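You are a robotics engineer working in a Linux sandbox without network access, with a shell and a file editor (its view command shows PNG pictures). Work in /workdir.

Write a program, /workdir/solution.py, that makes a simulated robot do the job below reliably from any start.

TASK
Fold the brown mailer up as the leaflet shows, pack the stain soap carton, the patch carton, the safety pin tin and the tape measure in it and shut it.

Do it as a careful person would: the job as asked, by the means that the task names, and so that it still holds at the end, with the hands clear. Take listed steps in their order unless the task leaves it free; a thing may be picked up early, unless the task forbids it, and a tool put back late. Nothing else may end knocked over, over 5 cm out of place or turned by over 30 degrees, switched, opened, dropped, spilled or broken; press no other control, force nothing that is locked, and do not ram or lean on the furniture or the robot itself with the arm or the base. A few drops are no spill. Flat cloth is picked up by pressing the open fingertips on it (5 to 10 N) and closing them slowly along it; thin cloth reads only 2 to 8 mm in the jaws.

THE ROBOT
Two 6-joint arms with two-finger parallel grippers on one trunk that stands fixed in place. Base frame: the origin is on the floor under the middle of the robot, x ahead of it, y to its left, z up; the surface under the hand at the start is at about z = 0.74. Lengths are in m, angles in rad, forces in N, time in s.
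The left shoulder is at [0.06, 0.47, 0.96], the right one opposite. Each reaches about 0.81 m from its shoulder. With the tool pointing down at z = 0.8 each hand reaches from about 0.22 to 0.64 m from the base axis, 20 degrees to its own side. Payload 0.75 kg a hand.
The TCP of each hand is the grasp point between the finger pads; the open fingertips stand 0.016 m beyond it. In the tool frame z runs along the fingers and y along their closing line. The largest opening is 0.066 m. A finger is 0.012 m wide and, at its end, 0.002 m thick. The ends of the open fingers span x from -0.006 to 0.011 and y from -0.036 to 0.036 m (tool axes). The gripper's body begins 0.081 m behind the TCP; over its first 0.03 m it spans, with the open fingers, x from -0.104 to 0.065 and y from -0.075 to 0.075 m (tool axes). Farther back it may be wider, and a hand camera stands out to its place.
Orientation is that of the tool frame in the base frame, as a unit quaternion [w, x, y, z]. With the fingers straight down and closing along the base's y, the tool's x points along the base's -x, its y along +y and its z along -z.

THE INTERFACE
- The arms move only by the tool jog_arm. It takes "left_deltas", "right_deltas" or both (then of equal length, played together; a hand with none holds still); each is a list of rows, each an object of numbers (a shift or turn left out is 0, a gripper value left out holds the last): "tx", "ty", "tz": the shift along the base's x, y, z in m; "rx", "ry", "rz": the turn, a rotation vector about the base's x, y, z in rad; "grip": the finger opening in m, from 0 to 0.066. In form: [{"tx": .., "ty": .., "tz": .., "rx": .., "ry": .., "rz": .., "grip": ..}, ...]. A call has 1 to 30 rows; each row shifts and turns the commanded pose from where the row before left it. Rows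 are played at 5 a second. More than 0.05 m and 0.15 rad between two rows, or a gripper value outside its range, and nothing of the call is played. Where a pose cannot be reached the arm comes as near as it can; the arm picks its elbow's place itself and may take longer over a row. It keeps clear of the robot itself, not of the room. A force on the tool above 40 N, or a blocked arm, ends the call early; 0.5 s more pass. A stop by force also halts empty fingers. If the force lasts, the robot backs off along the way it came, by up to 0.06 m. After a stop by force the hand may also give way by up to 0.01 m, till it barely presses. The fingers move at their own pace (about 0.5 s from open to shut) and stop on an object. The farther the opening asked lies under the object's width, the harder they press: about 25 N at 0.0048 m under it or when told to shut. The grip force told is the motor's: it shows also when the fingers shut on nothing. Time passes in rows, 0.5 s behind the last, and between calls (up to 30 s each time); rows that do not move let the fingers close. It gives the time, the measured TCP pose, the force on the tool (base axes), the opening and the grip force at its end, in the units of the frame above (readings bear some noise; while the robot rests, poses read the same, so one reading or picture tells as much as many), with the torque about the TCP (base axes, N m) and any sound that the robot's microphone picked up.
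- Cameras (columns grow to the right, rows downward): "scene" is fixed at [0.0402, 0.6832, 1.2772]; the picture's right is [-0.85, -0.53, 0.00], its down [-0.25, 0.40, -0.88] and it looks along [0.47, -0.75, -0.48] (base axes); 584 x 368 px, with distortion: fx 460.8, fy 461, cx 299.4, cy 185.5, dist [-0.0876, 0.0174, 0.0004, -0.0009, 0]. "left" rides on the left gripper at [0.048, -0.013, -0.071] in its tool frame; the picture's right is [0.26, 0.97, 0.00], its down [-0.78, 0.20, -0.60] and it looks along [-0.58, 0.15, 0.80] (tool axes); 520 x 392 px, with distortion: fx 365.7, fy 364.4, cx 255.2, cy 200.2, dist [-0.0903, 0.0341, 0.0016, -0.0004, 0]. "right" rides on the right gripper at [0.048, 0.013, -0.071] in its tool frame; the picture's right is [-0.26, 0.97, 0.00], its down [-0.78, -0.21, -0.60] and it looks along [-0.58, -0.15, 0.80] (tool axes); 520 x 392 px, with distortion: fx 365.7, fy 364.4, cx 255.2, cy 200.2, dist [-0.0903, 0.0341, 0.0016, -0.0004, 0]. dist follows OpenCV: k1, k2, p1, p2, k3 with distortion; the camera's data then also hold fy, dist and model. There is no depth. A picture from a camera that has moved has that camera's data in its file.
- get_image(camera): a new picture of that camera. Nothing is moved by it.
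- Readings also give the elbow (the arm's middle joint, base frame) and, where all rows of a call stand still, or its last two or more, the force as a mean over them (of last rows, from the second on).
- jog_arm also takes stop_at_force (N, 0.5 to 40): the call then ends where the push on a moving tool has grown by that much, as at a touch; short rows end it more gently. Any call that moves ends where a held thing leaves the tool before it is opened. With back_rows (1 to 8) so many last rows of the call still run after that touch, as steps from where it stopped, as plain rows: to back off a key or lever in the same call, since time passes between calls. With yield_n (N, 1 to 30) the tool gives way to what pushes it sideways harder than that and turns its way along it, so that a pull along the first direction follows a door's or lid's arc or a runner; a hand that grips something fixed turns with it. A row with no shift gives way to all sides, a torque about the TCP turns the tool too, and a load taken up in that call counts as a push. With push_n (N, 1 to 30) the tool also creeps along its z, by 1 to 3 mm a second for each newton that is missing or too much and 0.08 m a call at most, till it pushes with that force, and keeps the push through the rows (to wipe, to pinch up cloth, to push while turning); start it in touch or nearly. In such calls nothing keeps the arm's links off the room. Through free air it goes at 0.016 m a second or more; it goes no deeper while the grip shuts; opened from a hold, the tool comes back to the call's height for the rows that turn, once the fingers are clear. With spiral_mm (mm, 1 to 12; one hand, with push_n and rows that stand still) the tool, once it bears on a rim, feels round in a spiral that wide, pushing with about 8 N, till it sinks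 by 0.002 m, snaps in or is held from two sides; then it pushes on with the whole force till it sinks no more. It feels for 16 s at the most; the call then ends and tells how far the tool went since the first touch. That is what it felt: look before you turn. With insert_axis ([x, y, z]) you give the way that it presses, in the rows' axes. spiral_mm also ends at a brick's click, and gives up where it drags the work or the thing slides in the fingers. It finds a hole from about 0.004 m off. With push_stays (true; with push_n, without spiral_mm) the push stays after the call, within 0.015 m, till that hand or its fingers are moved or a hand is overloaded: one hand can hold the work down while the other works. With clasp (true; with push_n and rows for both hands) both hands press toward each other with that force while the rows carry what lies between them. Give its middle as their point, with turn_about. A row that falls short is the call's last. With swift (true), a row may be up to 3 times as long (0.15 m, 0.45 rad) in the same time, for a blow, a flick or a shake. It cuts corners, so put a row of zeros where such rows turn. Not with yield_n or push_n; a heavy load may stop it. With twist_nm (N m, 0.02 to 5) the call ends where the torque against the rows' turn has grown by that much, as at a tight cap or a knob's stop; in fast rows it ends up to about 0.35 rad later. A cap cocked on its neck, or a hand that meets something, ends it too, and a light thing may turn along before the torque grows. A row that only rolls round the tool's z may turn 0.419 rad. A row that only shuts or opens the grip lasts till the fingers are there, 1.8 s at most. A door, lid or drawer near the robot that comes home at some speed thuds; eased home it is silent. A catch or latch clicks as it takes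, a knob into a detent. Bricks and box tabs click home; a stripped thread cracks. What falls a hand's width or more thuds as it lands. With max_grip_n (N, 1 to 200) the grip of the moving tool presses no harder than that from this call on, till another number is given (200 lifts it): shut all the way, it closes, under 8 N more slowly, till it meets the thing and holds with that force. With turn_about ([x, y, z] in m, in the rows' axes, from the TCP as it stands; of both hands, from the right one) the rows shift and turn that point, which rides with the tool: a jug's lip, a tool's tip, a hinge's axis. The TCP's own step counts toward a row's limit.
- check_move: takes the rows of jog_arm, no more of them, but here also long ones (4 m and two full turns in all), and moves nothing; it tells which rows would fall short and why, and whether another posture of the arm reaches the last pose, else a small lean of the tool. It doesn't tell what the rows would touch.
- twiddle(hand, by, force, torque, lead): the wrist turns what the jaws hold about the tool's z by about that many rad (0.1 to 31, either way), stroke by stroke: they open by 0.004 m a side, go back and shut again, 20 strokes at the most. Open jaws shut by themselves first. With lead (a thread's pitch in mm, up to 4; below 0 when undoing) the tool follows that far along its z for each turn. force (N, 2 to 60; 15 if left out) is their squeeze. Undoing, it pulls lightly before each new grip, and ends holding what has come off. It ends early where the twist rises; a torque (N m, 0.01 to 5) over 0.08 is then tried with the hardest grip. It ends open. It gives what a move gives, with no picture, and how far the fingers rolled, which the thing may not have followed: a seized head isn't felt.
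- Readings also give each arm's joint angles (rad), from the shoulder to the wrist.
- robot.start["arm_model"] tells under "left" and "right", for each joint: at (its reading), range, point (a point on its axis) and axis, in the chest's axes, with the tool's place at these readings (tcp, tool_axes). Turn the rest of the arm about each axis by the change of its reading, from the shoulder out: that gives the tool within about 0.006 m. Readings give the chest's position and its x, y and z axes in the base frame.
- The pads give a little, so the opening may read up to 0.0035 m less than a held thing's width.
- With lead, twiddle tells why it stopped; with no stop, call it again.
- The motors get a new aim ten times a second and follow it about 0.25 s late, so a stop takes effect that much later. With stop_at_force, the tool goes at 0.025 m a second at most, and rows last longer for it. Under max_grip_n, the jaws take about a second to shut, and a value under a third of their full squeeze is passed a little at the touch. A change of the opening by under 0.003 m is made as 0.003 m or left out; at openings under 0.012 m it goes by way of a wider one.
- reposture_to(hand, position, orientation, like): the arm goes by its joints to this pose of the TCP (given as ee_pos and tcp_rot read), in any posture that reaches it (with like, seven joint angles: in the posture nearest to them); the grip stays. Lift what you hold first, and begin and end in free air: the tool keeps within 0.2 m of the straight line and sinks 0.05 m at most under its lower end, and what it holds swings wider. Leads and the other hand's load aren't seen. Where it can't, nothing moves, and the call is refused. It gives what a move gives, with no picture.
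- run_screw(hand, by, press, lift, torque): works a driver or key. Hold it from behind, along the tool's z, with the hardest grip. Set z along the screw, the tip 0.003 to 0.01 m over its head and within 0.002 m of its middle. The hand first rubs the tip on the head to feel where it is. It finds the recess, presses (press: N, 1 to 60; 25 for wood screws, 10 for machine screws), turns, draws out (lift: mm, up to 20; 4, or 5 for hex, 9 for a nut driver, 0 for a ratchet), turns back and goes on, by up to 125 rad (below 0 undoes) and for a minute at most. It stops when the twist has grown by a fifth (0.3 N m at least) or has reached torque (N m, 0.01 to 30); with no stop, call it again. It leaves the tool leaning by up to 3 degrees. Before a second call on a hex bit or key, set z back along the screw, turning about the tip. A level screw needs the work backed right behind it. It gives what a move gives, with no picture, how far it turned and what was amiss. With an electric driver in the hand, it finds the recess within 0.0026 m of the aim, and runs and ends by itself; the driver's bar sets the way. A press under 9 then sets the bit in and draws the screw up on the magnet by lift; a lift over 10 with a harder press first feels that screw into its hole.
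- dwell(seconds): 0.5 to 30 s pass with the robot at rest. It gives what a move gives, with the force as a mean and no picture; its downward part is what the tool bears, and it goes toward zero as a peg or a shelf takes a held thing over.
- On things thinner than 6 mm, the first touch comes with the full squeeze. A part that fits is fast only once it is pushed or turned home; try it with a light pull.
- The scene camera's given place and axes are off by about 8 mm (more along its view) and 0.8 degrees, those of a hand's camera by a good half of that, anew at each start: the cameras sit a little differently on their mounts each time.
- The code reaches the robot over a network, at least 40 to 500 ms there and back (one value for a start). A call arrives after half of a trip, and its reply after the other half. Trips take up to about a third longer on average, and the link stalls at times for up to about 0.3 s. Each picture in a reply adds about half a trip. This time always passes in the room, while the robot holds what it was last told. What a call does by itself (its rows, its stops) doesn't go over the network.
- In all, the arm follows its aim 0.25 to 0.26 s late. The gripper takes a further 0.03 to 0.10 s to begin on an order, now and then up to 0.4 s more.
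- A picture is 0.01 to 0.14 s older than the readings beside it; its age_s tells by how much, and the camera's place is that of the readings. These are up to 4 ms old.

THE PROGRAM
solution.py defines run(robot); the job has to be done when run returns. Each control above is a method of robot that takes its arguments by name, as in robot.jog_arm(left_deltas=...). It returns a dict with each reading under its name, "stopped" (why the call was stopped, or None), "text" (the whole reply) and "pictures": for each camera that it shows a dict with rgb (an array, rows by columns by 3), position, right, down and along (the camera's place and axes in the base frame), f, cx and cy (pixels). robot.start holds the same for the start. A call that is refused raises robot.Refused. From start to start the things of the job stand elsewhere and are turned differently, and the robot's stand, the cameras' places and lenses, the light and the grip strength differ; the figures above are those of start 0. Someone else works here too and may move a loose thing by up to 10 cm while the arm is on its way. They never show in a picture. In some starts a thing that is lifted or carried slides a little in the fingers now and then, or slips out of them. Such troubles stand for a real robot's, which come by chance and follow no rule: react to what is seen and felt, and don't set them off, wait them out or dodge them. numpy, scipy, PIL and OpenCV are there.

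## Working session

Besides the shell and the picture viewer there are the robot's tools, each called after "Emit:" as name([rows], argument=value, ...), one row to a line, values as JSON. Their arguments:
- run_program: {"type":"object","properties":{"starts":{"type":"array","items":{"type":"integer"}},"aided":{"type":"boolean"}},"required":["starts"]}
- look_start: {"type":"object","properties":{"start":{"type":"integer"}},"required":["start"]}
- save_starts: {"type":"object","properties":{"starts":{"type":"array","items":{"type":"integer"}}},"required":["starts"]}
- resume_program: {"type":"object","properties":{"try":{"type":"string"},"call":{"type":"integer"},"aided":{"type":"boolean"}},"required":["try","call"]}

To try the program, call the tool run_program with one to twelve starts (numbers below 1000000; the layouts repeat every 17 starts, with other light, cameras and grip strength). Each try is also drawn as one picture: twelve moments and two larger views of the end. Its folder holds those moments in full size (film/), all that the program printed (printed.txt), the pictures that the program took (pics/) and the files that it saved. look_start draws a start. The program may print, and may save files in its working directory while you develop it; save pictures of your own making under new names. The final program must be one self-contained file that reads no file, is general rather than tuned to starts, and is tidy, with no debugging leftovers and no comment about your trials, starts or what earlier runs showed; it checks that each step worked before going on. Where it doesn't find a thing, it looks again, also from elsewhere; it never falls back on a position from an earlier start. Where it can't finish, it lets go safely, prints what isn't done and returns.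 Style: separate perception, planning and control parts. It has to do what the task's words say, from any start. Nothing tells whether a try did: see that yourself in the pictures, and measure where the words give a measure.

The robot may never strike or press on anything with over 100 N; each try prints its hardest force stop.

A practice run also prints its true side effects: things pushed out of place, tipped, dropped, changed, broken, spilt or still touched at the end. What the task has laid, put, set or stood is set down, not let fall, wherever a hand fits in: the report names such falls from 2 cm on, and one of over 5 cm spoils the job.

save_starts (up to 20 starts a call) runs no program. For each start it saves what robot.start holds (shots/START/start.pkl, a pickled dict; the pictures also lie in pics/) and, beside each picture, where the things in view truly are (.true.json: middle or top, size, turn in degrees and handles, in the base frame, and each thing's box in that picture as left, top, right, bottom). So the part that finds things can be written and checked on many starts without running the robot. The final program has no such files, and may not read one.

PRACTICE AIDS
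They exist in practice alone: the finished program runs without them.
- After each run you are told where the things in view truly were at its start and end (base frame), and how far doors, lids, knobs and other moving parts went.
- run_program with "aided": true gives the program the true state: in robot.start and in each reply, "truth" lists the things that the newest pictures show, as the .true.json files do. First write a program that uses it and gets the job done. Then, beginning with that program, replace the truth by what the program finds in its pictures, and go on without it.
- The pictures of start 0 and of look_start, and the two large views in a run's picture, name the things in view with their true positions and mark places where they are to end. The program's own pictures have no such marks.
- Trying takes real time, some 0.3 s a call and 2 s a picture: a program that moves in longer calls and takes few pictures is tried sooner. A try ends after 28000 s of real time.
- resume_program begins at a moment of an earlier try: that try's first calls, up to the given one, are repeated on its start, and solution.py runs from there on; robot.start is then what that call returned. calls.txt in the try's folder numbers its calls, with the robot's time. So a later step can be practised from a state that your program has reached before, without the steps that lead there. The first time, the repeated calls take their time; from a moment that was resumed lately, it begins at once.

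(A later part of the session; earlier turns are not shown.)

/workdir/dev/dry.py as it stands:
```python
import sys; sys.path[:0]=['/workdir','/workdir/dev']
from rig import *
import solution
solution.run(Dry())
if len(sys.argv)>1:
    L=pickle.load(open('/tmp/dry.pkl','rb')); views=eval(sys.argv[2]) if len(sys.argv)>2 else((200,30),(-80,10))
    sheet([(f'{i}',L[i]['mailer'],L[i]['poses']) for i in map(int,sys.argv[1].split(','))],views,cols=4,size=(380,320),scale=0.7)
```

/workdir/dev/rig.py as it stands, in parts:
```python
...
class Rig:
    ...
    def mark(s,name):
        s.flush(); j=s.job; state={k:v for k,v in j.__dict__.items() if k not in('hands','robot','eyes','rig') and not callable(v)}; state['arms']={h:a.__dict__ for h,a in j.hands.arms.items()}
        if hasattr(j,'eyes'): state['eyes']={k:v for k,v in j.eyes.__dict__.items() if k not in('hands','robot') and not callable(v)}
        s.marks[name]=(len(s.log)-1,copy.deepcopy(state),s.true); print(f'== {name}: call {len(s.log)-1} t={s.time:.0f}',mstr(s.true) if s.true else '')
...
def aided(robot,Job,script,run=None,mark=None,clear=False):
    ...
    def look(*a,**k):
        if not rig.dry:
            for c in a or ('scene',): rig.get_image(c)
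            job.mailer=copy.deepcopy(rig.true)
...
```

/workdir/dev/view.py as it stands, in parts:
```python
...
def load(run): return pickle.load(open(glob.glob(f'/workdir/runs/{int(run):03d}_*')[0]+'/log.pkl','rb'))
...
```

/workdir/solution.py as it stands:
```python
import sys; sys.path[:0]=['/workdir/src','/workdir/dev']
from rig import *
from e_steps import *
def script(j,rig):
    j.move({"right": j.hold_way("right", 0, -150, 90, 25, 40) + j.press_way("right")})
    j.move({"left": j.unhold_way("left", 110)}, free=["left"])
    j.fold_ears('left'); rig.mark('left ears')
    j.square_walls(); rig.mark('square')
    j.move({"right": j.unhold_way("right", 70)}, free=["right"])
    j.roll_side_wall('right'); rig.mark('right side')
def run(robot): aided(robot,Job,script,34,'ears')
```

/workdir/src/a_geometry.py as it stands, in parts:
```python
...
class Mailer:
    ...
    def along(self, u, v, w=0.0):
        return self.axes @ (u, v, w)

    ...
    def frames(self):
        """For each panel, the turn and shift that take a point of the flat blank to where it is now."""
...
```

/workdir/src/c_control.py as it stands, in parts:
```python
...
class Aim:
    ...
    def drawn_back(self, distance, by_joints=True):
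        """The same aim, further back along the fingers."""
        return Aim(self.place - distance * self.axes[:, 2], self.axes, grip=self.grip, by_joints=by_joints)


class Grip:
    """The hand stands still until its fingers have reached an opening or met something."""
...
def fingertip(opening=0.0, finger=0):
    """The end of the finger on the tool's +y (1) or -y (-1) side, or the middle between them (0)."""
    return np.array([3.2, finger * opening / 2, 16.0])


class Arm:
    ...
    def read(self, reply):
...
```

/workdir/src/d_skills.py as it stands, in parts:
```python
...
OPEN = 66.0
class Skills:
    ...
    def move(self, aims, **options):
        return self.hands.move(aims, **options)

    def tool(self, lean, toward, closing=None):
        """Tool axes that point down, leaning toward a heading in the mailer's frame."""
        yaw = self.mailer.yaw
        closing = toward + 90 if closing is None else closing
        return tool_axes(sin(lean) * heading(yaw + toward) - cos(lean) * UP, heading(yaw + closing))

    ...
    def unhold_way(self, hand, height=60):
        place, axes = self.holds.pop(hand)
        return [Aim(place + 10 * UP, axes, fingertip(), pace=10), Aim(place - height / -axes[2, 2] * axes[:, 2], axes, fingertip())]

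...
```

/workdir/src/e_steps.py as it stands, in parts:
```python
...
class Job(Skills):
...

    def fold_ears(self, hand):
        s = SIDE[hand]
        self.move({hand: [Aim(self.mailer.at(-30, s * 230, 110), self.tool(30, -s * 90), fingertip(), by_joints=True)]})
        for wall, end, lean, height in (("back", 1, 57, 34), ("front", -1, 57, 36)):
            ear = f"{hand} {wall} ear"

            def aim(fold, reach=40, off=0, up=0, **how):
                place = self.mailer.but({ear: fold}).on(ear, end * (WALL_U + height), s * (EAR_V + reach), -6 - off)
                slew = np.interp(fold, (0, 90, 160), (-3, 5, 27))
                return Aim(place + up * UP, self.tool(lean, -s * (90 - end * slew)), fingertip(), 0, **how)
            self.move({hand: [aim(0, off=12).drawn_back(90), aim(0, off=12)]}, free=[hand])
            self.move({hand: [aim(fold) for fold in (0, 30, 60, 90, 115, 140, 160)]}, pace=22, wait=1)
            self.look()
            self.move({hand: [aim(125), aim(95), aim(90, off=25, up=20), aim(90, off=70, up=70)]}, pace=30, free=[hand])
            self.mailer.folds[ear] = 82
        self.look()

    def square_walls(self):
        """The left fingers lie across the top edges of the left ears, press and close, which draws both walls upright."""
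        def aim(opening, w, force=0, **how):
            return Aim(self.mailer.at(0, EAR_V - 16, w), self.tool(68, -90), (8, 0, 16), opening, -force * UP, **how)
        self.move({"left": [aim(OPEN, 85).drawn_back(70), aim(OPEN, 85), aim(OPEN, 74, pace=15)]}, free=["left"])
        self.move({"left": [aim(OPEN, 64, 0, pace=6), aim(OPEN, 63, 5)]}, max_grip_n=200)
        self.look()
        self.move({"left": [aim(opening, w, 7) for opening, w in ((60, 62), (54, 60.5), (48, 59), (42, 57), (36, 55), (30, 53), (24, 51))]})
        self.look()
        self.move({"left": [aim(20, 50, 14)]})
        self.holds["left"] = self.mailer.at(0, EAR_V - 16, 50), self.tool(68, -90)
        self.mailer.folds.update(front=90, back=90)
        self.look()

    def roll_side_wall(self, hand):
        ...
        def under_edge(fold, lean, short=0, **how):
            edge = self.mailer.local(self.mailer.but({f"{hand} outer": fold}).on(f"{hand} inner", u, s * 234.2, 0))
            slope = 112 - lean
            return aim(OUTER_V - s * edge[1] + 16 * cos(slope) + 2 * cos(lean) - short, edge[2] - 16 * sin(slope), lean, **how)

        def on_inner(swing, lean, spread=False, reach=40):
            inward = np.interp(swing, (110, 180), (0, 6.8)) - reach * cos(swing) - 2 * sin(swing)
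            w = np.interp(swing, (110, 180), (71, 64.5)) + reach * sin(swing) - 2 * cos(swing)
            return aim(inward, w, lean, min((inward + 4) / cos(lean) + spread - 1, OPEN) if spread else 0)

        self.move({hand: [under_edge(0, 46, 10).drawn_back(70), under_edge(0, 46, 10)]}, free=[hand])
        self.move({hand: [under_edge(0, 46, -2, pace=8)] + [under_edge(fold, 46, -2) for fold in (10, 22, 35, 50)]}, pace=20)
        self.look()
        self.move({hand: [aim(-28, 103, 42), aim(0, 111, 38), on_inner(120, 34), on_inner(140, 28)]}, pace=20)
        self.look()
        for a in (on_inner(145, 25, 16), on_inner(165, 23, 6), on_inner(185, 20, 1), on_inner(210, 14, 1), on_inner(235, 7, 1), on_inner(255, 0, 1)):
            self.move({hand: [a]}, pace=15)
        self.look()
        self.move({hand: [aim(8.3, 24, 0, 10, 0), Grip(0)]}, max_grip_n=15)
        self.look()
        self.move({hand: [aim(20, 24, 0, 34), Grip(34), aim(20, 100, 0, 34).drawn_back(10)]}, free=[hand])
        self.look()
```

Emit:
resume_program(try="runs/034_start0", call=62, aided=true)

```text
start 0: the program ran to its end; ended at 212 s after 29 calls; force stops 1, the hardest at 45 N; side effects: kit mailer right inner is still touched; kit mailer left front ear is still touched; picture: runs/036_start0/film.png
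truly, at the start (base frame, m): brown mailer middle [0.346, -0.151, 0.741], turned -104.0 degrees; stain soap carton middle [0.353, 0.232, 0.757], turned 0.0 degrees; brown mailer inside top [0.35, -0.152, 0.743], turned -104.0 degrees; patch carton middle [0.475, 0.148, 0.756], turned 0.0 degrees; safety pin tin middle [0.353, 0.148, 0.757], turned -90.0 degrees; tape measure middle [0.477, 0.232, 0.756], turned 0.0 degrees; brown mailer front wall middle [0.251, -0.127, 0.741], turned to 0.0 degrees (shut 90.0, open 0.0); brown mailer left outer wall middle [0.379, -0.02, 0.741], turned to 0.0 degrees (shut 90.0, open 0.0); brown mailer back wall middle [0.441, -0.174, 0.741], turned to -0.0 degrees (shut 90.0, open 0.0); brown mailer left front ear middle [0.283, -0.002, 0.741], turned to -0.0 degrees (shut 90.0, open 0.0); brown mailer left wall top middle [0.387, 0.014, 0.741], turned to 0.0 degrees (shut 90.0, open 0.0); brown mailer left back ear middle [0.471, -0.048, 0.741], turned to 0.0 degrees (shut 90.0, open 0.0); brown mailer left inner wall middle [0.395, 0.047, 0.741], turned to 0.0 degrees (shut 90.0, open 0.0); brown mailer right outer wall middle [0.314, -0.282, 0.741], turned to 0.0 degrees (shut 90.0, open 0.0); brown mailer right back ear middle [0.409, -0.3, 0.741], turned to 0.0 degrees (shut 90.0, open 0.0); brown mailer right wall top middle [0.305, -0.316, 0.741], turned to 0.0 degrees (shut 90.0, open 0.0)
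truly, at the end (base frame, m): brown mailer middle [0.384, -0.147, 0.741], turned -94.0 degrees; stain soap carton middle [0.353, 0.232, 0.757], turned 0.0 degrees; patch carton middle [0.475, 0.148, 0.756], turned 0.0 degrees; safety pin tin middle [0.353, 0.148, 0.757], turned -90.0 degrees; tape measure middle [0.477, 0.232, 0.756], turned 0.0 degrees; brown mailer right wall top middle [0.376, -0.249, 0.808], turned to 7.3 degrees (shut 90.0, open 0.0); brown mailer right inner wall middle [0.378, -0.218, 0.818], turned to 69.1 degrees (shut 90.0, open 0.0); brown mailer right front ear middle [0.322, -0.24, 0.782], turned to 95.0 degrees (shut 90.0, open 0.0); brown mailer right outer wall middle [0.376, -0.25, 0.773], turned to 90.5 degrees (shut 90.0, open 0.0); brown mailer front wall middle [0.303, -0.141, 0.769], turned to 61.6 degrees (shut 90.0, open 0.0); brown mailer right lid wing middle [0.44, -0.267, 0.871], turned to -1.4 degrees (shut 90.0, open 0.0); brown mailer left outer wall middle [0.394, -0.012, 0.742], turned to 0.1 degrees (shut 90.0, open 0.0); brown mailer left front ear middle [0.311, -0.011, 0.767], turned to -4.4 degrees (shut 90.0, open 0.0); brown mailer back wall middle [0.451, -0.152, 0.773], turned to 88.8 degrees (shut 90.0, open 0.0); brown mailer left back ear middle [0.448, -0.025, 0.772], turned to 25.4 degrees (shut 90.0, open 0.0); brown mailer left wall top middle [0.397, 0.022, 0.742], turned to 1.0 degrees (shut 90.0, open 0.0)
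truly, parts that move: brown mailer front wall turns from 90 (shut) to 0 (open) degrees: 0 at the start, 0 to 127.1 on the way, 61.6 at the end; brown mailer left outer wall turns from 90 (shut) to 0 (open) degrees: 0 at the start, 0 to 2.3 on the way, 0.1 at the end; brown mailer back wall turns from 90 (shut) to 0 (open) degrees: -0 at the start, -0 to 89 on the way, 88.8 at the end; brown mailer left front ear turns from 90 (shut) to 0 (open) degrees: -0 at the start, -4.9 to 0.8 on the way, -4.4 at the end; brown mailer left wall top turns from 90 (shut) to 0 (open) degrees: 0 at the start, -0.1 to 1.6 on the way, 1 at the end; brown mailer left back ear turns from 90 (shut) to 0 (open) degrees: 0 at the start, -1.3 to 52.2 on the way, 25.4 at the end; brown mailer left inner wall turns from 90 (shut) to 0 (open) degrees: 0 at the start, 0 to 20 on the way, 17 at the end; brown mailer right outer wall turns from 90 (shut) to 0 (open) degrees: 0 at the start, 0 to 90.5 on the way, 90.5 at the end
,-4,-2 o0 g20 | R -5,-150,5 e-5,3,2 F-6,-1,24 o39 |   
== left ears: call 74 t=186 @371,-205,3.5 F=62 B=81 L=4 lfe=-2 lbe=26 li=20 lw=-2 rfe=82 rbe=80 rt=1 ri=15 rw=-1
75 square_wal L -2,82,79 e-2,-1,1 F-2,3,2 o66 | R -5,-150,5 e-5,3,2 F-6,0,25 o39 |   
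76 square_wal L -4,84,56 e-4,2,-11 F-2,4,2 o66 | R -5,-150,5 e-4,3,2 F-6,0,26 o39 |   
78 square_wal L -5,88,39 e-5,6,-16 F-3,3,3 o24 | R -5,-150,5 e-4,3,2 F-6,-1,25 o39 | rt=-1  
80 square_wal L -6,92,26 e-6,9,-27 F-1,1,1 o20 | R -5,-150,5 e-4,3,2 F-6,-1,25 o39 |   
== square: call 81 t=194 @371,-205,3.6 F=62 B=81 L=4 lfe=-2 lbe=26 li=19 lw=-2 rfe=82 rbe=80 ri=15 rw=-1
82 script L -6,93,25 e-6,10,-29 F1,0,1 o20 | R -2,-184,73 e1,0,-0 F-0,-0,-3 o40 | li=18  
83 roll_side_ L -6,93,24 e-6,10,-29 F-1,0,2 o20 | R -31,-237,2 e0,-2,2 F-1,-4,8 o0 g14 | li=17  
84 roll_side_ L -12,67,24 e-6,10,-30 F-1,1,2 o20 | R -37,-195,95 e0,-2,-0 F3,-2,-3 o0 g14 | @375,-179,3.5 tilt6 L=5 lo=2 ro=38 rt=-17 ri=36  
86 roll_side_ L -18,50,24 e-7,9,-29 F0,0,2 o20 | R -21,-87,96 e-0,1,1 F-2,-2,4 o0 g14 | @374,-164,-3.5 B=87 lbe=36 lo=1 rfe=87 ro=85 rt=8  
88 roll_side_ L -19,43,24 e-8,9,-30 F-0,1,2 o20 | R -17,-102,83 e4,-0,3 F3,0,0 o58 | @372,-158,-7.4 B=89 lfe=-4 lbe=25 rfe=92 ro=91 rt=10 ri=38  
89 roll_side_ L -20,42,24 e-7,9,-30 F-1,2,5 o20 | R -18,-96,73 e5,-1,6 F-3,-9,12 o58 | @374,-156,-7.1 rfe=93 rt=7 ri=60  
90 roll_side_ L -23,37,25 e-7,9,-29 F0,1,5 o20 | R -19,-94,70 e11,2,16 F-5,-12,23 o54 | @379,-151,-5.9 lfe=-5 rt=4 ri=72  
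91 roll_side_ L -26,33,25 e-6,10,-29 F0,2,2 o20 | R -20,-92,72 e17,8,31 F0,0,4 o49 | @384,-147,-4.5 rfe=95 rt=7 ri=69  stopped in row 1 (right hand): the force on the tool passed its limit at 45 N (the reading
Traceback (most recent call last):
  File "/workdir/dev/rig.py", line 90, in aided
    try: script(job,rig)
         ~~~~~~^^^^^^^^^
  File "solution.py", line 10, in script
    j.roll_side_wall('right'); rig.mark('right side')
    ~~~~~~~~~~~~~~~~^^^^^^^^^
  File "/workdir/src/e_steps.py", line 128, in roll_side_wall
    self.move({hand: [a]}, pace=15)
    ~~~~~~~~~^^^^^^^^^^^^^^^^^^^^^^
  File "/workdir/src/d_skills.py", line 14, in move
    return self.hands.move(aims, **options)
           ~~~~~~~~~~~~~~~^^^^^^^^^^^^^^^^^
  File "/workdir/src/c_control.py", line 165, in move
    raise Trouble(reply["stopped"])
c_control.Trouble: stopped in row 1 (right hand): the force on the tool passed its limit at 45 N (the readings are from after the stop); the commanded pose is now the measured one
```

```bash
cd /workdir && head -10 runs/036_start0/printed.txt | cut -c1-220; ls runs/036_start0/pics | head -30
```

```text
63 script R -5,-150,5 e-5,0,2 F-5,-2,24 o39 | rt=2  
64 script L 8,149,113 e1,-0,0 F3,-4,-1 o26 | ro=1 rt=-1  
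65 fold_ears L -29,230,110 e0,0,0 F3,-4,-1 o26 |   
66 fold_ears L 95,136,27 e-3,-3,2 F-5,3,2 o0 g19 | lbe=2  
67 fold_ears L 94,97,41 e39,29,0 F-0,12,7 o0 g19 | @385,-208,-1.5 B=76 lbe=52  
69 fold_ears L 66,171,115 e0,2,1 F3,-4,-3 o0 g19 | R -5,-150,5 e-4,3,2 F-6,-0,25 o39 | @371,-205,3.6 B=81 lbe=26 lw=-2 rt=1  
70 fold_ears L -76,146,23 e-3,1,-1 F-1,2,2 o0 | R -5,-150,5 e-5,3,2 F-5,0,25 o39 | lfe=-3  
71 fold_ears L -46,67,43 e-2,1,-0 F-4,6,2 o0 g20 | R -5,-150,5 e-5,3,2 F-6,-0,26 o39 | lfe=-2  
73 fold_ears L -46,177,121 e2,-0,-1 F2,-4,-2 o0 g20 | R -5,-150,5 e-5,3,2 F-6,-1,24 o39 |   
== left ears: call 74 t=186 @371,-205,3.5 F=62 B=81 L=4 lfe=-2 lbe=26 li=20 lw=-2 rfe=82 rbe=80 rt=1 ri=15 rw=-1
089_scene.json
089_scene.png
096_scene.json
096_scene.png
100_scene.json
100_scene.png
102_scene.json
102_scene.png
105_scene.json
105_scene.png
107_scene.json
107_scene.png
109_scene.json
109_scene.png
113_scene.json
113_scene.png
115_scene.json
115_scene.png
```

```bash
cd /workdir && python3 dev/view.py 36 66,67 "((200,25),(0,15),(90,60))" 0.9; python3 -c "
import cv2,numpy as np
a=cv2.imread('runs/036_start0/pics/089_scene.png'); b=cv2.imread('/tmp/m.png')
a=cv2.resize(a,(1080,680),interpolation=cv2.INTER_CUBIC)[:,200:900]; cv2.imwrite('/tmp/m.png',np.hstack([a,b]))"
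```

```text
66 l.fing-1~lbe:-2 r.fing-1~ro:1 r.fing+1~ro:-0
67 l.fing-1~B:-2 l.fing-1~L:5 l.fing-1~lbe:-2 l.fing-1~lw:-1 l.fing+1~lw:-3 l.d405~lw:4 r.fing-1~ro:1 r.fing+1~ro:-1
```

View /tmp/m.png

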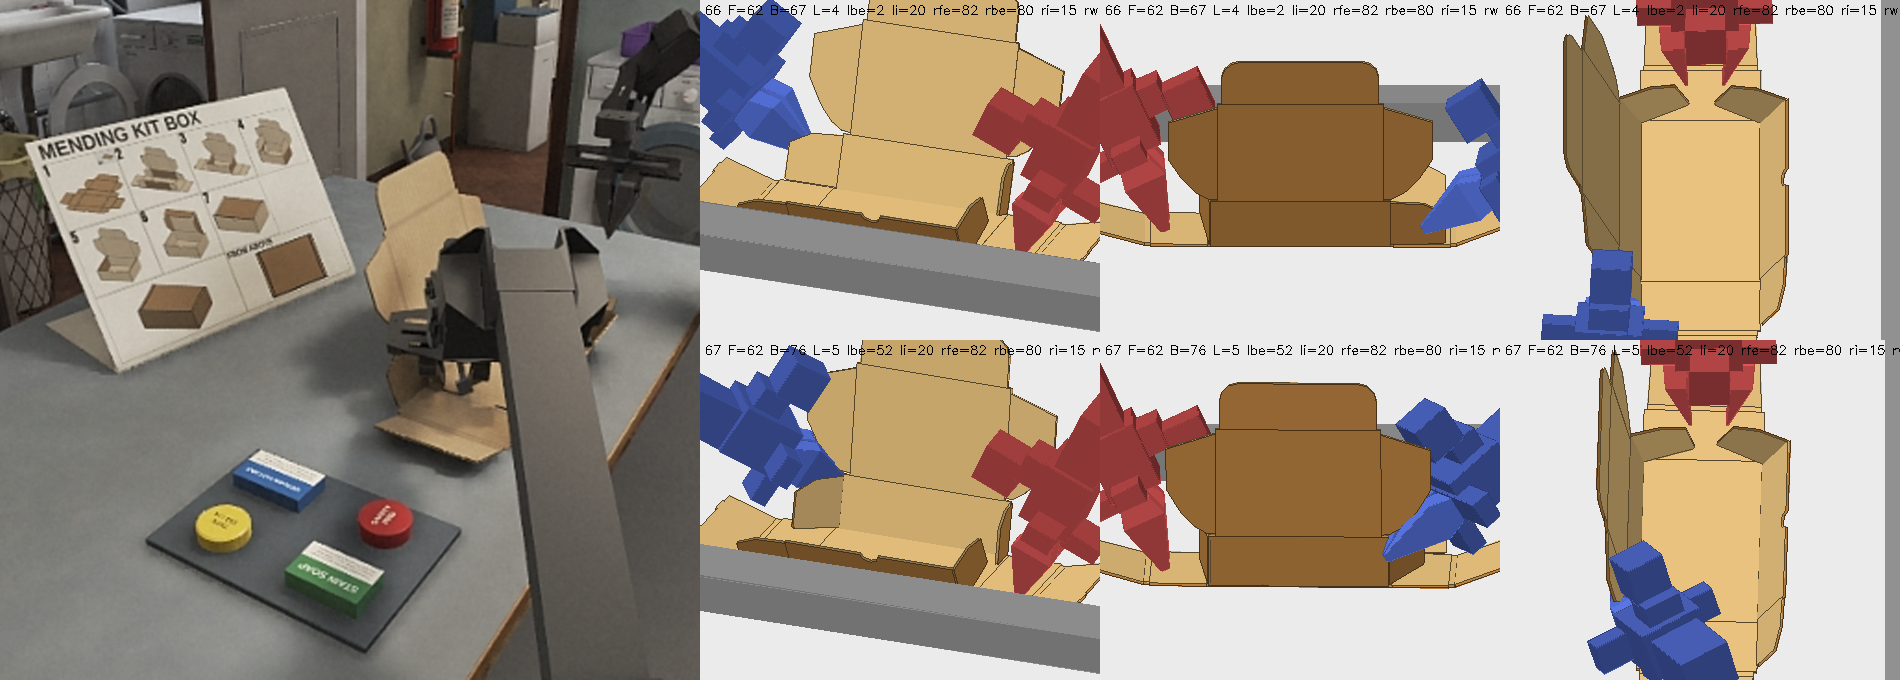

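```bash
cd /workdir && python3 - <<'E'
import sys; sys.path[:0]=['dev']
from view import *
L=load(36)
print(L[67]['text'][:1500])
for i in (65,66,67): print(L[i]['cmd']['left'][1].round(2).tolist(),L[i]['cmd']['left'][2].round(2).tolist())
E
ls runs/036_start0/film; sed -n 62,70p runs/036_start0/calls.txt | cut -c1-150
```

```text
time: 173.3
left_ee_pos: [0.4841, -0.0984, 0.7965]
left_tcp_rot: [0.414, 0.425, 0.768, -0.241]
left_wrist_force: [0.2, 12.5, 7.1]
left_mean force: [-0.15, 11.68, 6.83]
left_moment: [-0.22, 0.04, -0.02]
left_opening: 0.0
left_grasp_force: 19.4
left_joint angles: [0.897, 1.03, 0.0, 1.098, 1.403, 0.117, -1.456]
left_elbow: [0.2401, 0.2449, 1.0629]
right_ee_pos: [0.374, -0.3703, 0.7588]
right_tcp_rot: [0.152, -0.692, 0.693, 0.133]
right_wrist_force: [-7.1, -5.2, 27.4]
right_mean force: [-6.71, -4.02, 27.36]
right_moment: [-0.02, -0.23, -0.15]
right_opening: 0.0386
right_grasp_force: 0.1
right_joint angles: [0.066, 0.414, 0.0, 2.264, 0.826, 0.564, -2.231]
right_elbow: [0.2351, -0.4582, 1.211]
left joints allow a turn about the tool's z of: [1.571, -4.538]
chest position: [-0.0004, 0.0004, 0.9599]
chest axes: [[1.0, 0.0, 0.0005], [0.0, 1.0, -0.0005], [-0.0005, 0.0005, 1.0]]
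[0.84, 0.49, 1.63, 0.6, 0.71, -1.13] [0.84, 0.49, 1.63, 0.6, 0.71, -1.13]
[0.68, 1.14, 0.93, 1.28, 0.82, -1.77] [0.68, 1.14, 0.93, 1.27, 0.82, -1.76]
[0.96, 1.03, 1.09, 1.4, 0.13, -1.45] [0.9, 1.03, 1.1, 1.4, 0.12, -1.46]
00_111s.png
01_120s.png
02_136s.png
03_146s.png
04_161s.png
05_170s.png
06_183s.png
07_186s.png
08_193s.png
09_194s.png
10_206s.png
11_212s.png
62 160.7 s get_image
63 163.5 s jog_arm
64 165.7 s jog_arm
65 167.7 s jog_arm
66 170.1 s jog_arm
67 173.3 s jog_arm
68 173.6 s get_image
69 176.4 s jog_arm
70 178.8 s jog_arm
```

```bash
cd /workdir && python3 - <<'E'
s=open('src/e_steps.py').read()
a=s.index('    def fold_ears'); b=s.index('    def square_walls')
s=s[:a]+'''    def fold_ears(self, hand):
        s = SIDE[hand]
        self.move({hand: [Aim(self.mailer.at(-30, s * 230, 110), self.tool(40, -s * 90), fingertip(), by_joints=True)]})
        for wall, end in (("back", 1), ("front", -1)):
            ear = f"{hand} {wall} ear"

            def aim(fold, off=0, up=0, force=0, reach=42, **how):
                axes, origin = self.mailer.but({ear: fold}).frames()[ear]
                place = origin + axes @ (end * (WALL_U + 36), s * (EAR_V + reach), -2 - off)
                slew = np.interp(fold, (0, 100, 160), (-6, -6, 16))
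                return Aim(place + up * UP, self.tool(55, -s * (90 - end * slew)), fingertip(), 0, force * axes[:, 2], **how)
            self.move({hand: [aim(0, 18).drawn_back(90), aim(0, 18)]}, free=[hand])
            self.move({hand: [aim(fold, force=1.5) for fold in (0, 20, 40, 60, 75)]}, pace=15)
            self.look()
            self.move({hand: [aim(fold, force=1.5) for fold in (90, 110, 125, 140, 155)]}, pace=15, wait=0.6)
            self.move({hand: [aim(125, 4), aim(95, 8), aim(90, 30, 20), aim(90, 75, 70)]}, pace=30, free=[hand])
            self.mailer.folds[ear] = 82
            self.look()

'''+s[b:]
open('src/e_steps.py','w').write(s)
E
python3 dev/dry.py | cut -c1-260 | head -16
```

```text
63 script R -0,-150,3 o40 |   
64 script L 7,149,113 o26 |   
65 fold_ears L -30,230,110 o26 |   
66 fold_ears L 100,142,26 o0 |   
67 fold_ears L 44,114,50 o0 |  l.fing-1~lbe:-5@0 
68 fold_ears L 61,63,43 o0 |  l.rail~lw:-4@4 
69 fold_ears L 42,179,121 o0 |  l.rail~lw:-1@0 
70 fold_ears L -102,142,23 o0 | lbe=82 l.rail~beam:10@8 
71 fold_ears L -48,114,52 o0 |  l.fing+1~lfe:-5@0 
72 fold_ears L -65,63,43 o0 |   
73 fold_ears L -46,179,123 o0 |   
== left ears: call 73 t=27 @380,-207,-0.2 F=62 B=67 L=5 lbe=-1 li=20 rfe=82 rbe=80 ri=15 rw=-2
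74 square_wal L 0,82,78 o66 | lfe=82  
75 square_wal L 0,82,67 o66 |  l.fing-1~lfe:-4@2 
76 square_wal L 0,82,55 o24 |  l.fing-1~lfe:-6@1 l.fing+1~lbe:-6@3 
77 square_wal L 0,82,54 o20 |   
```

Emit:
resume_program(try="runs/034_start0", call=62, aided=true)

```text
start 0: the program ran to its end; ended at 223 s after 39 calls; force stops 0; side effects: kit mailer right side is still touched; kit mailer right inner is still touched; kit mailer left front ear is still touched; kit mailer left back ear is still touched; picture: runs/037_start0/film.png
truly, at the start (base frame, m): brown mailer middle [0.346, -0.151, 0.741], turned -104.0 degrees; stain soap carton middle [0.353, 0.232, 0.757], turned 0.0 degrees; brown mailer inside top [0.35, -0.152, 0.743], turned -104.0 degrees; patch carton middle [0.475, 0.148, 0.756], turned 0.0 degrees; safety pin tin middle [0.353, 0.148, 0.757], turned -90.0 degrees; tape measure middle [0.477, 0.232, 0.756], turned 0.0 degrees; brown mailer front wall middle [0.251, -0.127, 0.741], turned to 0.0 degrees (shut 90.0, open 0.0); brown mailer left outer wall middle [0.379, -0.02, 0.741], turned to 0.0 degrees (shut 90.0, open 0.0); brown mailer back wall middle [0.441, -0.174, 0.741], turned to -0.0 degrees (shut 90.0, open 0.0); brown mailer left front ear middle [0.283, -0.002, 0.741], turned to -0.0 degrees (shut 90.0, open 0.0); brown mailer left wall top middle [0.387, 0.014, 0.741], turned to 0.0 degrees (shut 90.0, open 0.0); brown mailer left back ear middle [0.471, -0.048, 0.741], turned to 0.0 degrees (shut 90.0, open 0.0); brown mailer left inner wall middle [0.395, 0.047, 0.741], turned to 0.0 degrees (shut 90.0, open 0.0); brown mailer right outer wall middle [0.314, -0.282, 0.741], turned to 0.0 degrees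 (shut 90.0, open 0.0); brown mailer right back ear middle [0.409, -0.3, 0.741], turned to 0.0 degrees (shut 90.0, open 0.0); brown mailer right wall top middle [0.305, -0.316, 0.741], turned to 0.0 degrees (shut 90.0, open 0.0)
truly, at the end (base frame, m): brown mailer middle [0.382, -0.224, 0.767], turned -89.0 degrees; stain soap carton middle [0.353, 0.232, 0.757], turned 0.0 degrees; brown mailer inside top [0.386, -0.224, 0.768], turned -89.0 degrees; patch carton middle [0.475, 0.148, 0.756], turned 0.0 degrees; safety pin tin middle [0.353, 0.148, 0.757], turned -90.0 degrees; tape measure middle [0.477, 0.232, 0.756], turned 0.0 degrees; brown mailer right wall top middle [0.384, -0.323, 0.859], turned to 19.1 degrees (shut 90.0, open 0.0); brown mailer right inner wall middle [0.383, -0.293, 0.85], turned to 92.0 degrees (shut 90.0, open 0.0); brown mailer right front ear middle [0.343, -0.315, 0.824], turned to 87.1 degrees (shut 90.0, open 0.0); brown mailer left back ear middle [0.426, -0.103, 0.77], turned to 57.2 degrees (shut 90.0, open 0.0); brown mailer left outer wall middle [0.381, -0.092, 0.741], turned to 14.2 degrees (shut 90.0, open 0.0); brown mailer right outer wall middle [0.384, -0.324, 0.824], turned to 75.8 degrees (shut 90.0, open 0.0); brown mailer left wall top middle [0.38, -0.057, 0.741], turned to 0.1 degrees (shut 90.0, open 0.0); brown mailer right back ear middle [0.424, -0.314, 0.824], turned to 87.1 degrees (shut 90.0, open 0.0); brown mailer left inner wall middle [0.38, -0.025, 0.752], turned to 19.9 degrees (shut 90.0, open 0.0); brown mailer left lid wing middle [0.457, -0.079, 0.864], turned to -0.2 degrees (shut 90.0, open 0.0)
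truly, parts that move: brown mailer front wall turns from 90 (shut) to 0 (open) degrees: 0 at the start, 0 to 84.3 on the way, 83.4 at the end; brown mailer left outer wall turns from 90 (shut) to 0 (open) degrees: 0 at the start, 0 to 14.2 on the way, 14.2 at the end; brown mailer back wall turns from 90 (shut) to 0 (open) degrees: -0 at the start, -0 to 83.1 on the way, 83 at the end; brown mailer left front ear turns from 90 (shut) to 0 (open) degrees: -0 at the start, -0 to 144.7 on the way, 75.8 at the end; brown mailer left wall top turns from 90 (shut) to 0 (open) degrees: 0 at the start, -0.1 to 0.1 on the way, 0.1 at the end; brown mailer left back ear turns from 90 (shut) to 0 (open) degrees: 0 at the start, -1.3 to 142.1 on the way, 57.2 at the end; brown mailer left inner wall turns from 90 (shut) to 0 (open) degrees: 0 at the start, 0 to 20 on the way, 19.9 at the end; brown mailer right outer wall turns from 90 (shut) to 0 (open) degrees: 0 at the start, 0 to 90.4 on the way, 75.8 at the end
63 script R -5,-150,5 e-5,0,2 F-5,-2,24 o39 |   
64 script L 8,149,113 e1,-0,0 F3,-4,-1 o26 |   
65 fold_ears L -29,230,110 e-0,0,-0 F3,-4,-1 o26 |   
66 fold_ears L 95,138,29 e-6,-4,3 F-5,3,2 o0 g19 | lbe=1  
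67 fold_ears L 54,123,51 e10,8,0 F-3,7,2 o0 g19 | @381,-208,-0.3 tilt2 B=92 lbe=32 ro=2  
69 fold_ears L 48,64,39 e2,2,2 F-3,4,3 o0 g19 | @380,-206,-0.1 B=67 lbe=142 ro=-0  
70 fold_ears L 27,178,105 e3,1,-2 F4,-3,-3 o0 g20 | lbe=74  
72 fold_ears L -102,145,24 e-0,3,1 F-1,3,3 o0 g19 |   
73 fold_ears L -50,116,52 e-1,1,-0 F-3,5,2 o0 g20 | @381,-207,-0.1 tilt2 F=79 ro=2  
75 fold_ears L -56,63,41 e-3,0,1 F-3,5,2 o0 g19 | @381,-206,-0.0 F=63 lfe=145 ro=-0  
76 fold_ears L -30,178,115 e2,0,0 F3,-3,-2 o0 | lfe=76  
== left ears: call 77 t=189 @381,-206,0.1 F=63 B=67 L=5 lfe=76 lbe=74 li=20 rfe=82 rbe=80 ri=15 rw=-2
78 square_wal L -4,83,78 e-3,1,-1 F-3,3,2 o66 |   
79 square_wal L -1,83,68 e-1,0,0 F1,1,5 o66 | F=64  
81 square_wal L -1,83,58 e-1,1,2 F-4,5,11 o23 | F=80 B=81  
83 square_wal L -0,84,55 e-0,2,1 F-1,4,17 o18 | F=83 B=83  
== square: call 84 t=197 @381,-206,-0.0 F=83 B=83 L=4 lfe=76 lbe=74 li=20 rfe=82 rbe=80 ri=15 rw=-2
85 script R -2,-185,73 e-1,-2,0 F-1,0,-2 o40 |   
86 roll_side_ R -32,-234,4 e-0,0,3 F1,-1,2 o0 g14 |   
87 roll_side_ R -33,-167,95 e1,-2,0 F2,-3,-3 o0 g14 | tilt1 lbe=76 lo=1 ro=34 rt=10 ri=37  
89 roll_side_ R -32,-71,96 e0,-1,1 F-4,-2,1 o0 g14 | lbe=74 rfe=90 rbe=90 ro=90 rt=12 ri=40  
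91 roll_side_ R -28,-93,84 e2,2,3 F0,0,3 o58 | ro=89 rt=13 ri=46  
92 roll_side_ R -27,-88,70 e3,-2,2 F-1,-3,3 o58 | ro=90 rt=14 ri=63  
93 roll_side_ R -28,-83,55 e2,-1,1 F-3,-3,3 o54 | ri=88  
94 roll_side_ R -30,-83,43 e1,1,2 F-1,-2,3 o48 | rt=12 ri=109  
95 roll_side_ R -31,-86,32 e1,3,1 F-2,-2,3 o36 g3 | ro=89 rt=10 ri=130  
96 roll_side_ R -31,-90,28 e1,5,2 F-2,1,3 o28 g6 | ro=90 rt=16 ri=135  
98 roll_side_ R -31,-92,26 e1,7,2 F-1,4,3 o22 g11 | rt=28 ri=132  
100 roll_side_ L 1,97,44 e-0,5,-10 F-0,1,11 o20 | R -36,-92,111 e0,0,1 F-1,-0,-2 o35 | @382,-215,1.4 tilt14 B=83 lbe=57 lo=14 rfe=87 rbe=87 ro=76 rt=19 ri=92  
== right side: call 101 t=222 @382,-215,1.4 tilt14 F=83 B=83 L=4 lfe=76 lbe=57 lo=14 li=20 rfe=87 rbe=87 ro=76 rt=19 ri=92 rw=-1
```

```bash
cd /workdir && python3 - <<'E'
s=open('src/e_steps.py').read()
a=s.index('''        self.look()
        self.move({"left": [aim(opening, w, 7)'''); b=s.index('''        self.mailer.folds.update(front=90''')
s=s[:a]+'''        self.move({"left": [aim(opening, np.interp(opening, (4, 30, OPEN), (46, 54, 63)), 7) for opening in np.linspace(60, 4, 9)] + [aim(4, 46, 12)]})
        self.holds["left"] = self.mailer.at(0, EAR_V - 16, 46), self.tool(68, -90)
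'''+s[b:]
a=s.index('''        self.look()
        self.move({hand: [aim(-28'''); 
s=s[:a]+'''        self.move({hand: [aim(-28, 103, 42), aim(0, 111, 38), on_inner(120, 34), on_inner(140, 28)]}, pace=20)
        self.move({hand: [on_inner(145, 25, 16), on_inner(165, 23, 6), on_inner(185, 20, 1), on_inner(210, 14, 1), on_inner(235, 7, 1), aim(23, 20, 2, 26)]}, pace=15, max_grip_n=200)
        self.look()
        self.rig.mark("straddle")
        self.move({hand: [aim(14, 16, 0, 16), aim(8.3, 16, 0, 10, 0), Grip(0)]}, pace=5)
        self.look()
        self.move({hand: [aim(8.3, 12, 0, 10, 0, push=-15 * UP)]}, pace=5)
        self.look()
        self.move({hand: [aim(8.3, 14, 0, 10, 0), aim(20, 14, 0, 34), Grip(34)]})
        self.look()
'''
open('src/e_steps.py','w').write(s)
E
cat > solution.py <<'E'
import sys; sys.path[:0]=['/workdir/src','/workdir/dev']
from rig import *
from e_steps import *
def script(j,rig):
    j.square_walls(); rig.mark('square')
    j.move({"right": j.unhold_way("right", 70)}, free=["right"])
    j.roll_side_wall('right'); rig.mark('right side')
def run(robot): aided(robot,Job,script,37,'left ears')
E
python3 dev/dry.py | cut -c1-200 | tail -9
```

```text
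82 roll_side_ R -32,-235,2 o0 |   
83 roll_side_ R -32,-165,95 o0 |  r.fing+1~ri:-5@1 r.fing-1~ri:-4@2 
84 roll_side_ R -32,-71,95 o0 |   
85 roll_side_ R -32,-93,20 o26 |  r.d405~rw:-1@3 r.d405~L:1@4 
== straddle: call 85 t=20 @381,-206,0.1 F=63 B=67 L=5 lfe=76 lbe=74 li=20 rfe=82 rbe=80 ri=15 rw=-2
86 roll_side_ R -32,-100,16 o0 |  r.fing-1~rfe:-4@1 
87 roll_side_ R -32,-100,12 o0 |  r.fing-1~rfe:-4@0 
88 roll_side_ R -32,-100,14 o34 |  r.fing-1~rfe:-4@2 
== right side: call 88 t=24 @381,-206,0.1 F=63 B=67 L=5 lfe=76 lbe=74 li=20 rfe=82 rbe=80 ri=15 rw=-2
```

Emit:
resume_program(try="runs/037_start0", call=77, aided=true)

```text
start 0: the program ran to its end; ended at 216 s after 16 calls; force stops 0; side effects: kit mailer right inner is still touched; kit mailer left front ear is still touched; kit mailer left back ear is still touched; picture: runs/038_start0/film.png
truly, at the start (base frame, m): brown mailer middle [0.346, -0.151, 0.741], turned -104.0 degrees; stain soap carton middle [0.353, 0.232, 0.757], turned 0.0 degrees; brown mailer inside top [0.35, -0.152, 0.743], turned -104.0 degrees; patch carton middle [0.475, 0.148, 0.756], turned 0.0 degrees; safety pin tin middle [0.353, 0.148, 0.757], turned -90.0 degrees; tape measure middle [0.477, 0.232, 0.756], turned 0.0 degrees; brown mailer front wall middle [0.251, -0.127, 0.741], turned to 0.0 degrees (shut 90.0, open 0.0); brown mailer left outer wall middle [0.379, -0.02, 0.741], turned to 0.0 degrees (shut 90.0, open 0.0); brown mailer back wall middle [0.441, -0.174, 0.741], turned to -0.0 degrees (shut 90.0, open 0.0); brown mailer left front ear middle [0.283, -0.002, 0.741], turned to -0.0 degrees (shut 90.0, open 0.0); brown mailer left wall top middle [0.387, 0.014, 0.741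], turned to 0.0 degrees (shut 90.0, open 0.0); brown mailer left back ear middle [0.471, -0.048, 0.741], turned to 0.0 degrees (shut 90.0, open 0.0); brown mailer left inner wall middle [0.395, 0.047, 0.741], turned to 0.0 degrees (shut 90.0, open 0.0); brown mailer right outer wall middle [0.314, -0.282, 0.741], turned to 0.0 degrees (shut 90.0, open 0.0); brown mailer right back ear middle [0.409, -0.3, 0.741], turned to 0.0 degrees (shut 90.0, open 0.0); brown mailer right wall top middle [0.305, -0.316, 0.741], turned to 0.0 degrees (shut 90.0, open 0.0)
truly, at the end (base frame, m): brown mailer middle [0.382, -0.205, 0.741], turned -90.0 degrees; stain soap carton middle [0.353, 0.232, 0.757], turned 0.0 degrees; patch carton middle [0.475, 0.148, 0.756], turned 0.0 degrees; safety pin tin middle [0.353, 0.148, 0.757], turned -90.0 degrees; tape measure middle [0.477, 0.232, 0.756], turned 0.0 degrees; brown mailer right front ear middle [0.344, -0.305, 0.773], turned to 89.6 degrees (shut 90.0, open 0.0); brown mailer right outer wall middle [0.382, -0.309, 0.773], turned to 89.5 degrees (shut 90.0, open 0.0); brown mailer right inner wall middle [0.382, -0.295, 0.779], turned to 117.6 degrees (shut 90.0, open 0.0); brown mailer right wall top middle [0.382, -0.306, 0.807], turned to 46.4 degrees (shut 90.0, open 0.0); brown mailer left back ear middle [0.421, -0.097, 0.773], turned to 74.6 degrees (shut 90.0, open 0.0); brown mailer right back ear middle [0.421, -0.305, 0.774], turned to 89.5 degrees (shut 90.0, open 0.0); brown mailer left outer wall middle [0.381, -0.07, 0.742], turned to 0.7 degrees (shut 90.0, open 0.0); brown mailer left wall top middle [0.381, -0.035, 0.742], turned to -0.1 degrees (shut 90.0, open 0.0); brown mailer left lid wing middle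 [0.451, -0.089, 0.871], turned to -0.3 degrees (shut 90.0, open 0.0); brown mailer front wall middle [0.314, -0.205, 0.773], turned to 87.2 degrees (shut 90.0, open 0.0); brown mailer left inner wall middle [0.381, -0.003, 0.753], turned to 19.9 degrees (shut 90.0, open 0.0)
truly, parts that move: brown mailer front wall turns from 90 (shut) to 0 (open) degrees: 0 at the start, 0 to 87.2 on the way, 87.2 at the end; brown mailer left outer wall turns from 90 (shut) to 0 (open) degrees: 0 at the start, 0 to 2.1 on the way, 0.7 at the end; brown mailer back wall turns from 90 (shut) to 0 (open) degrees: -0 at the start, -0 to 85.3 on the way, 85.3 at the end; brown mailer left front ear turns from 90 (shut) to 0 (open) degrees: -0 at the start, -0 to 75.8 on the way, 74.2 at the end; brown mailer left wall top turns from 90 (shut) to 0 (open) degrees: 0 at the start, -0.1 to 0 on the way, -0.1 at the end; brown mailer left back ear turns from 90 (shut) to 0 (open) degrees: 0 at the start, -1.3 to 142.1 on the way, 74.6 at the end; brown mailer left inner wall turns from 90 (shut) to 0 (open) degrees: 0 at the start, 0 to 20 on the way, 19.9 at the end; brown mailer right outer wall turns from 90 (shut) to 0 (open) degrees: 0 at the start, 0 to 90.5 on the way, 89.5 at the end
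78 square_wal L -4,83,78 e-4,1,-1 F-3,3,2 o66 |   
79 square_wal L -0,83,67 e-0,1,-0 F-0,1,6 o66 | F=66  
80 square_wal L -1,84,50 e-1,1,-0 F-4,6,16 o1 | F=86 B=86 L=4  
== square: call 81 t=196 @381,-206,-0.1 F=86 B=86 L=4 lfe=74 lbe=74 li=20 rfe=82 rbe=80 ri=15 rw=-2
82 script R -2,-185,72 e-1,-2,-1 F-1,1,-2 o40 |   
83 roll_side_ R -32,-236,3 e-0,-1,2 F2,-1,1 o0 g11 |   
84 roll_side_ R -32,-167,95 e2,-1,-1 F2,-3,-3 o0 g10 | @381,-206,0.5 tilt2 lbe=76 lo=2 ro=31 rt=11 ri=40  
85 roll_side_ R -33,-72,96 e0,-2,1 F-4,-3,1 o0 g11 | lbe=74 lo=1 rfe=90 rbe=90 ro=90  
86 roll_side_ R -30,-91,24 e3,3,5 F-3,-2,9 o25 g4 | @382,-205,0.1 rt=20 ri=136  
== straddle: call 87 t=209 @382,-205,0.1 F=87 B=86 L=4 lfe=74 lbe=75 li=20 rfe=90 rbe=90 ro=90 rt=21 ri=136 rw=-1
88 roll_side_ R -30,-96,21 e2,4,5 F0,1,3 o14 | rt=43 ri=129  
90 roll_side_ R -30,-99,20 e2,1,8 F-4,-1,29 o8 | rt=58 ri=121  
92 roll_side_ R -30,-99,20 e2,1,6 F-1,2,3 o34 | ro=90 rt=46 ri=118  
== right side: call 93 t=215 @382,-205,0.1 F=87 B=87 L=4 lfe=74 lbe=75 li=20 rfe=90 rbe=90 ro=90 rt=46 ri=118 rw=-1
```

```bash
cd /workdir && python3 - <<'E'
s=open('src/e_steps.py').read()
a=s.index('''        def on_inner(swing''')
s=s[:a]+'''        def on_inner(top, inner, reach, lean, spread, force=0):
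            swing = top + inner
            inward = 6.8 * sin(top) + reach * sin(swing) - 2 * cos(swing)
            w = 64.5 + 6.8 * cos(top) + reach * cos(swing) + 2 * sin(swing)
            return aim(inward, w, lean, min((inward + 2 + spread) / cos(lean), OPEN), push=self.mailer.along(0, -s * force * cos(swing), -force * sin(swing)))

        self.move({hand: [under_edge(0, 46, 10).drawn_back(70), under_edge(0, 46, 10)]}, free=[hand])
        self.move({hand: [under_edge(0, 46, -2, pace=8)] + [under_edge(fold, 46, -2) for fold in (10, 22, 35, 50)]
                   + [aim(-30, 88, 46), aim(-10, 86, 45), on_inner(0, 25, 14, 44, 16, 1.5)]}, pace=20, max_grip_n=200)
        self.look()
        self.rig.mark("upright")
        self.move({hand: [on_inner(12, 27, 14, 42, 12, 4), on_inner(25, 28, 14, 39, 10, 4), on_inner(45, 30, 14, 35, 8, 4)]})
        self.look()
        self.move({hand: [on_inner(65, 32, 14, 28, 5, 4), on_inner(88, 35, 15, 20, 3, 4)]})
        self.look()
        self.move({hand: [on_inner(88, 50, 25, 14, 2, 3), on_inner(88, 62, 36, 7, 2, 3), on_inner(88, 72, 46, 2, 2, 2)]}, pace=10)
        self.look()
        self.rig.mark("straddle")
        self.move({hand: [aim(14, 16, 0, 16), aim(8.3, 16, 0, 10, 0), Grip(0)]}, pace=5)
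        self.look()
        self.move({hand: [aim(8.3, 12, 0, 10, 0, push=-15 * UP)]}, pace=5)
        self.look()
        self.move({hand: [aim(8.3, 14, 0, 10, 0), aim(20, 14, 0, 34), Grip(34)]})
        self.look()
'''
open('src/e_steps.py','w').write(s)
E
cat > solution.py <<'E'
import sys; sys.path[:0]=['/workdir/src','/workdir/dev']
from rig import *
from e_steps import *
def script(j,rig):
    j.move({"right": j.unhold_way("right", 70)}, free=["right"])
    j.roll_side_wall('right'); rig.mark('right side')
def run(robot): aided(robot,Job,script,38,'square')
E
python3 dev/dry.py | cut -c1-200 | tail -12
```

```text
82 script R -1,-183,73 o39 |   
83 roll_side_ R -32,-235,2 o0 |   
84 roll_side_ R -30,-110,74 o31 |  r.fing+1~ri:-5@1 r.fing-1~ri:-4@2 
== upright: call 84 t=9 @381,-206,-0.1 F=86 B=86 L=4 lfe=74 lbe=74 li=20 rfe=82 rbe=80 ri=15 rw=-2
85 roll_side_ R -30,-99,65 o34 |   
86 roll_side_ R -31,-96,54 o27 |   
87 roll_side_ R -32,-93,22 o28 |   
== straddle: call 87 t=14 @381,-206,-0.1 F=86 B=86 L=4 lfe=74 lbe=74 li=20 rfe=82 rbe=80 ri=15 rw=-2
88 roll_side_ R -32,-100,16 o0 |  r.fing-1~rfe:-5@2 
89 roll_side_ R -32,-100,12 o0 |  r.fing-1~rfe:-5@2 
90 roll_side_ R -32,-100,14 o34 |  r.fing-1~rfe:-5@0 
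== right side: call 90 t=19 @381,-206,-0.1 F=86 B=86 L=4 lfe=74 lbe=74 li=20 rfe=82 rbe=80 ri=15 rw=-2
```

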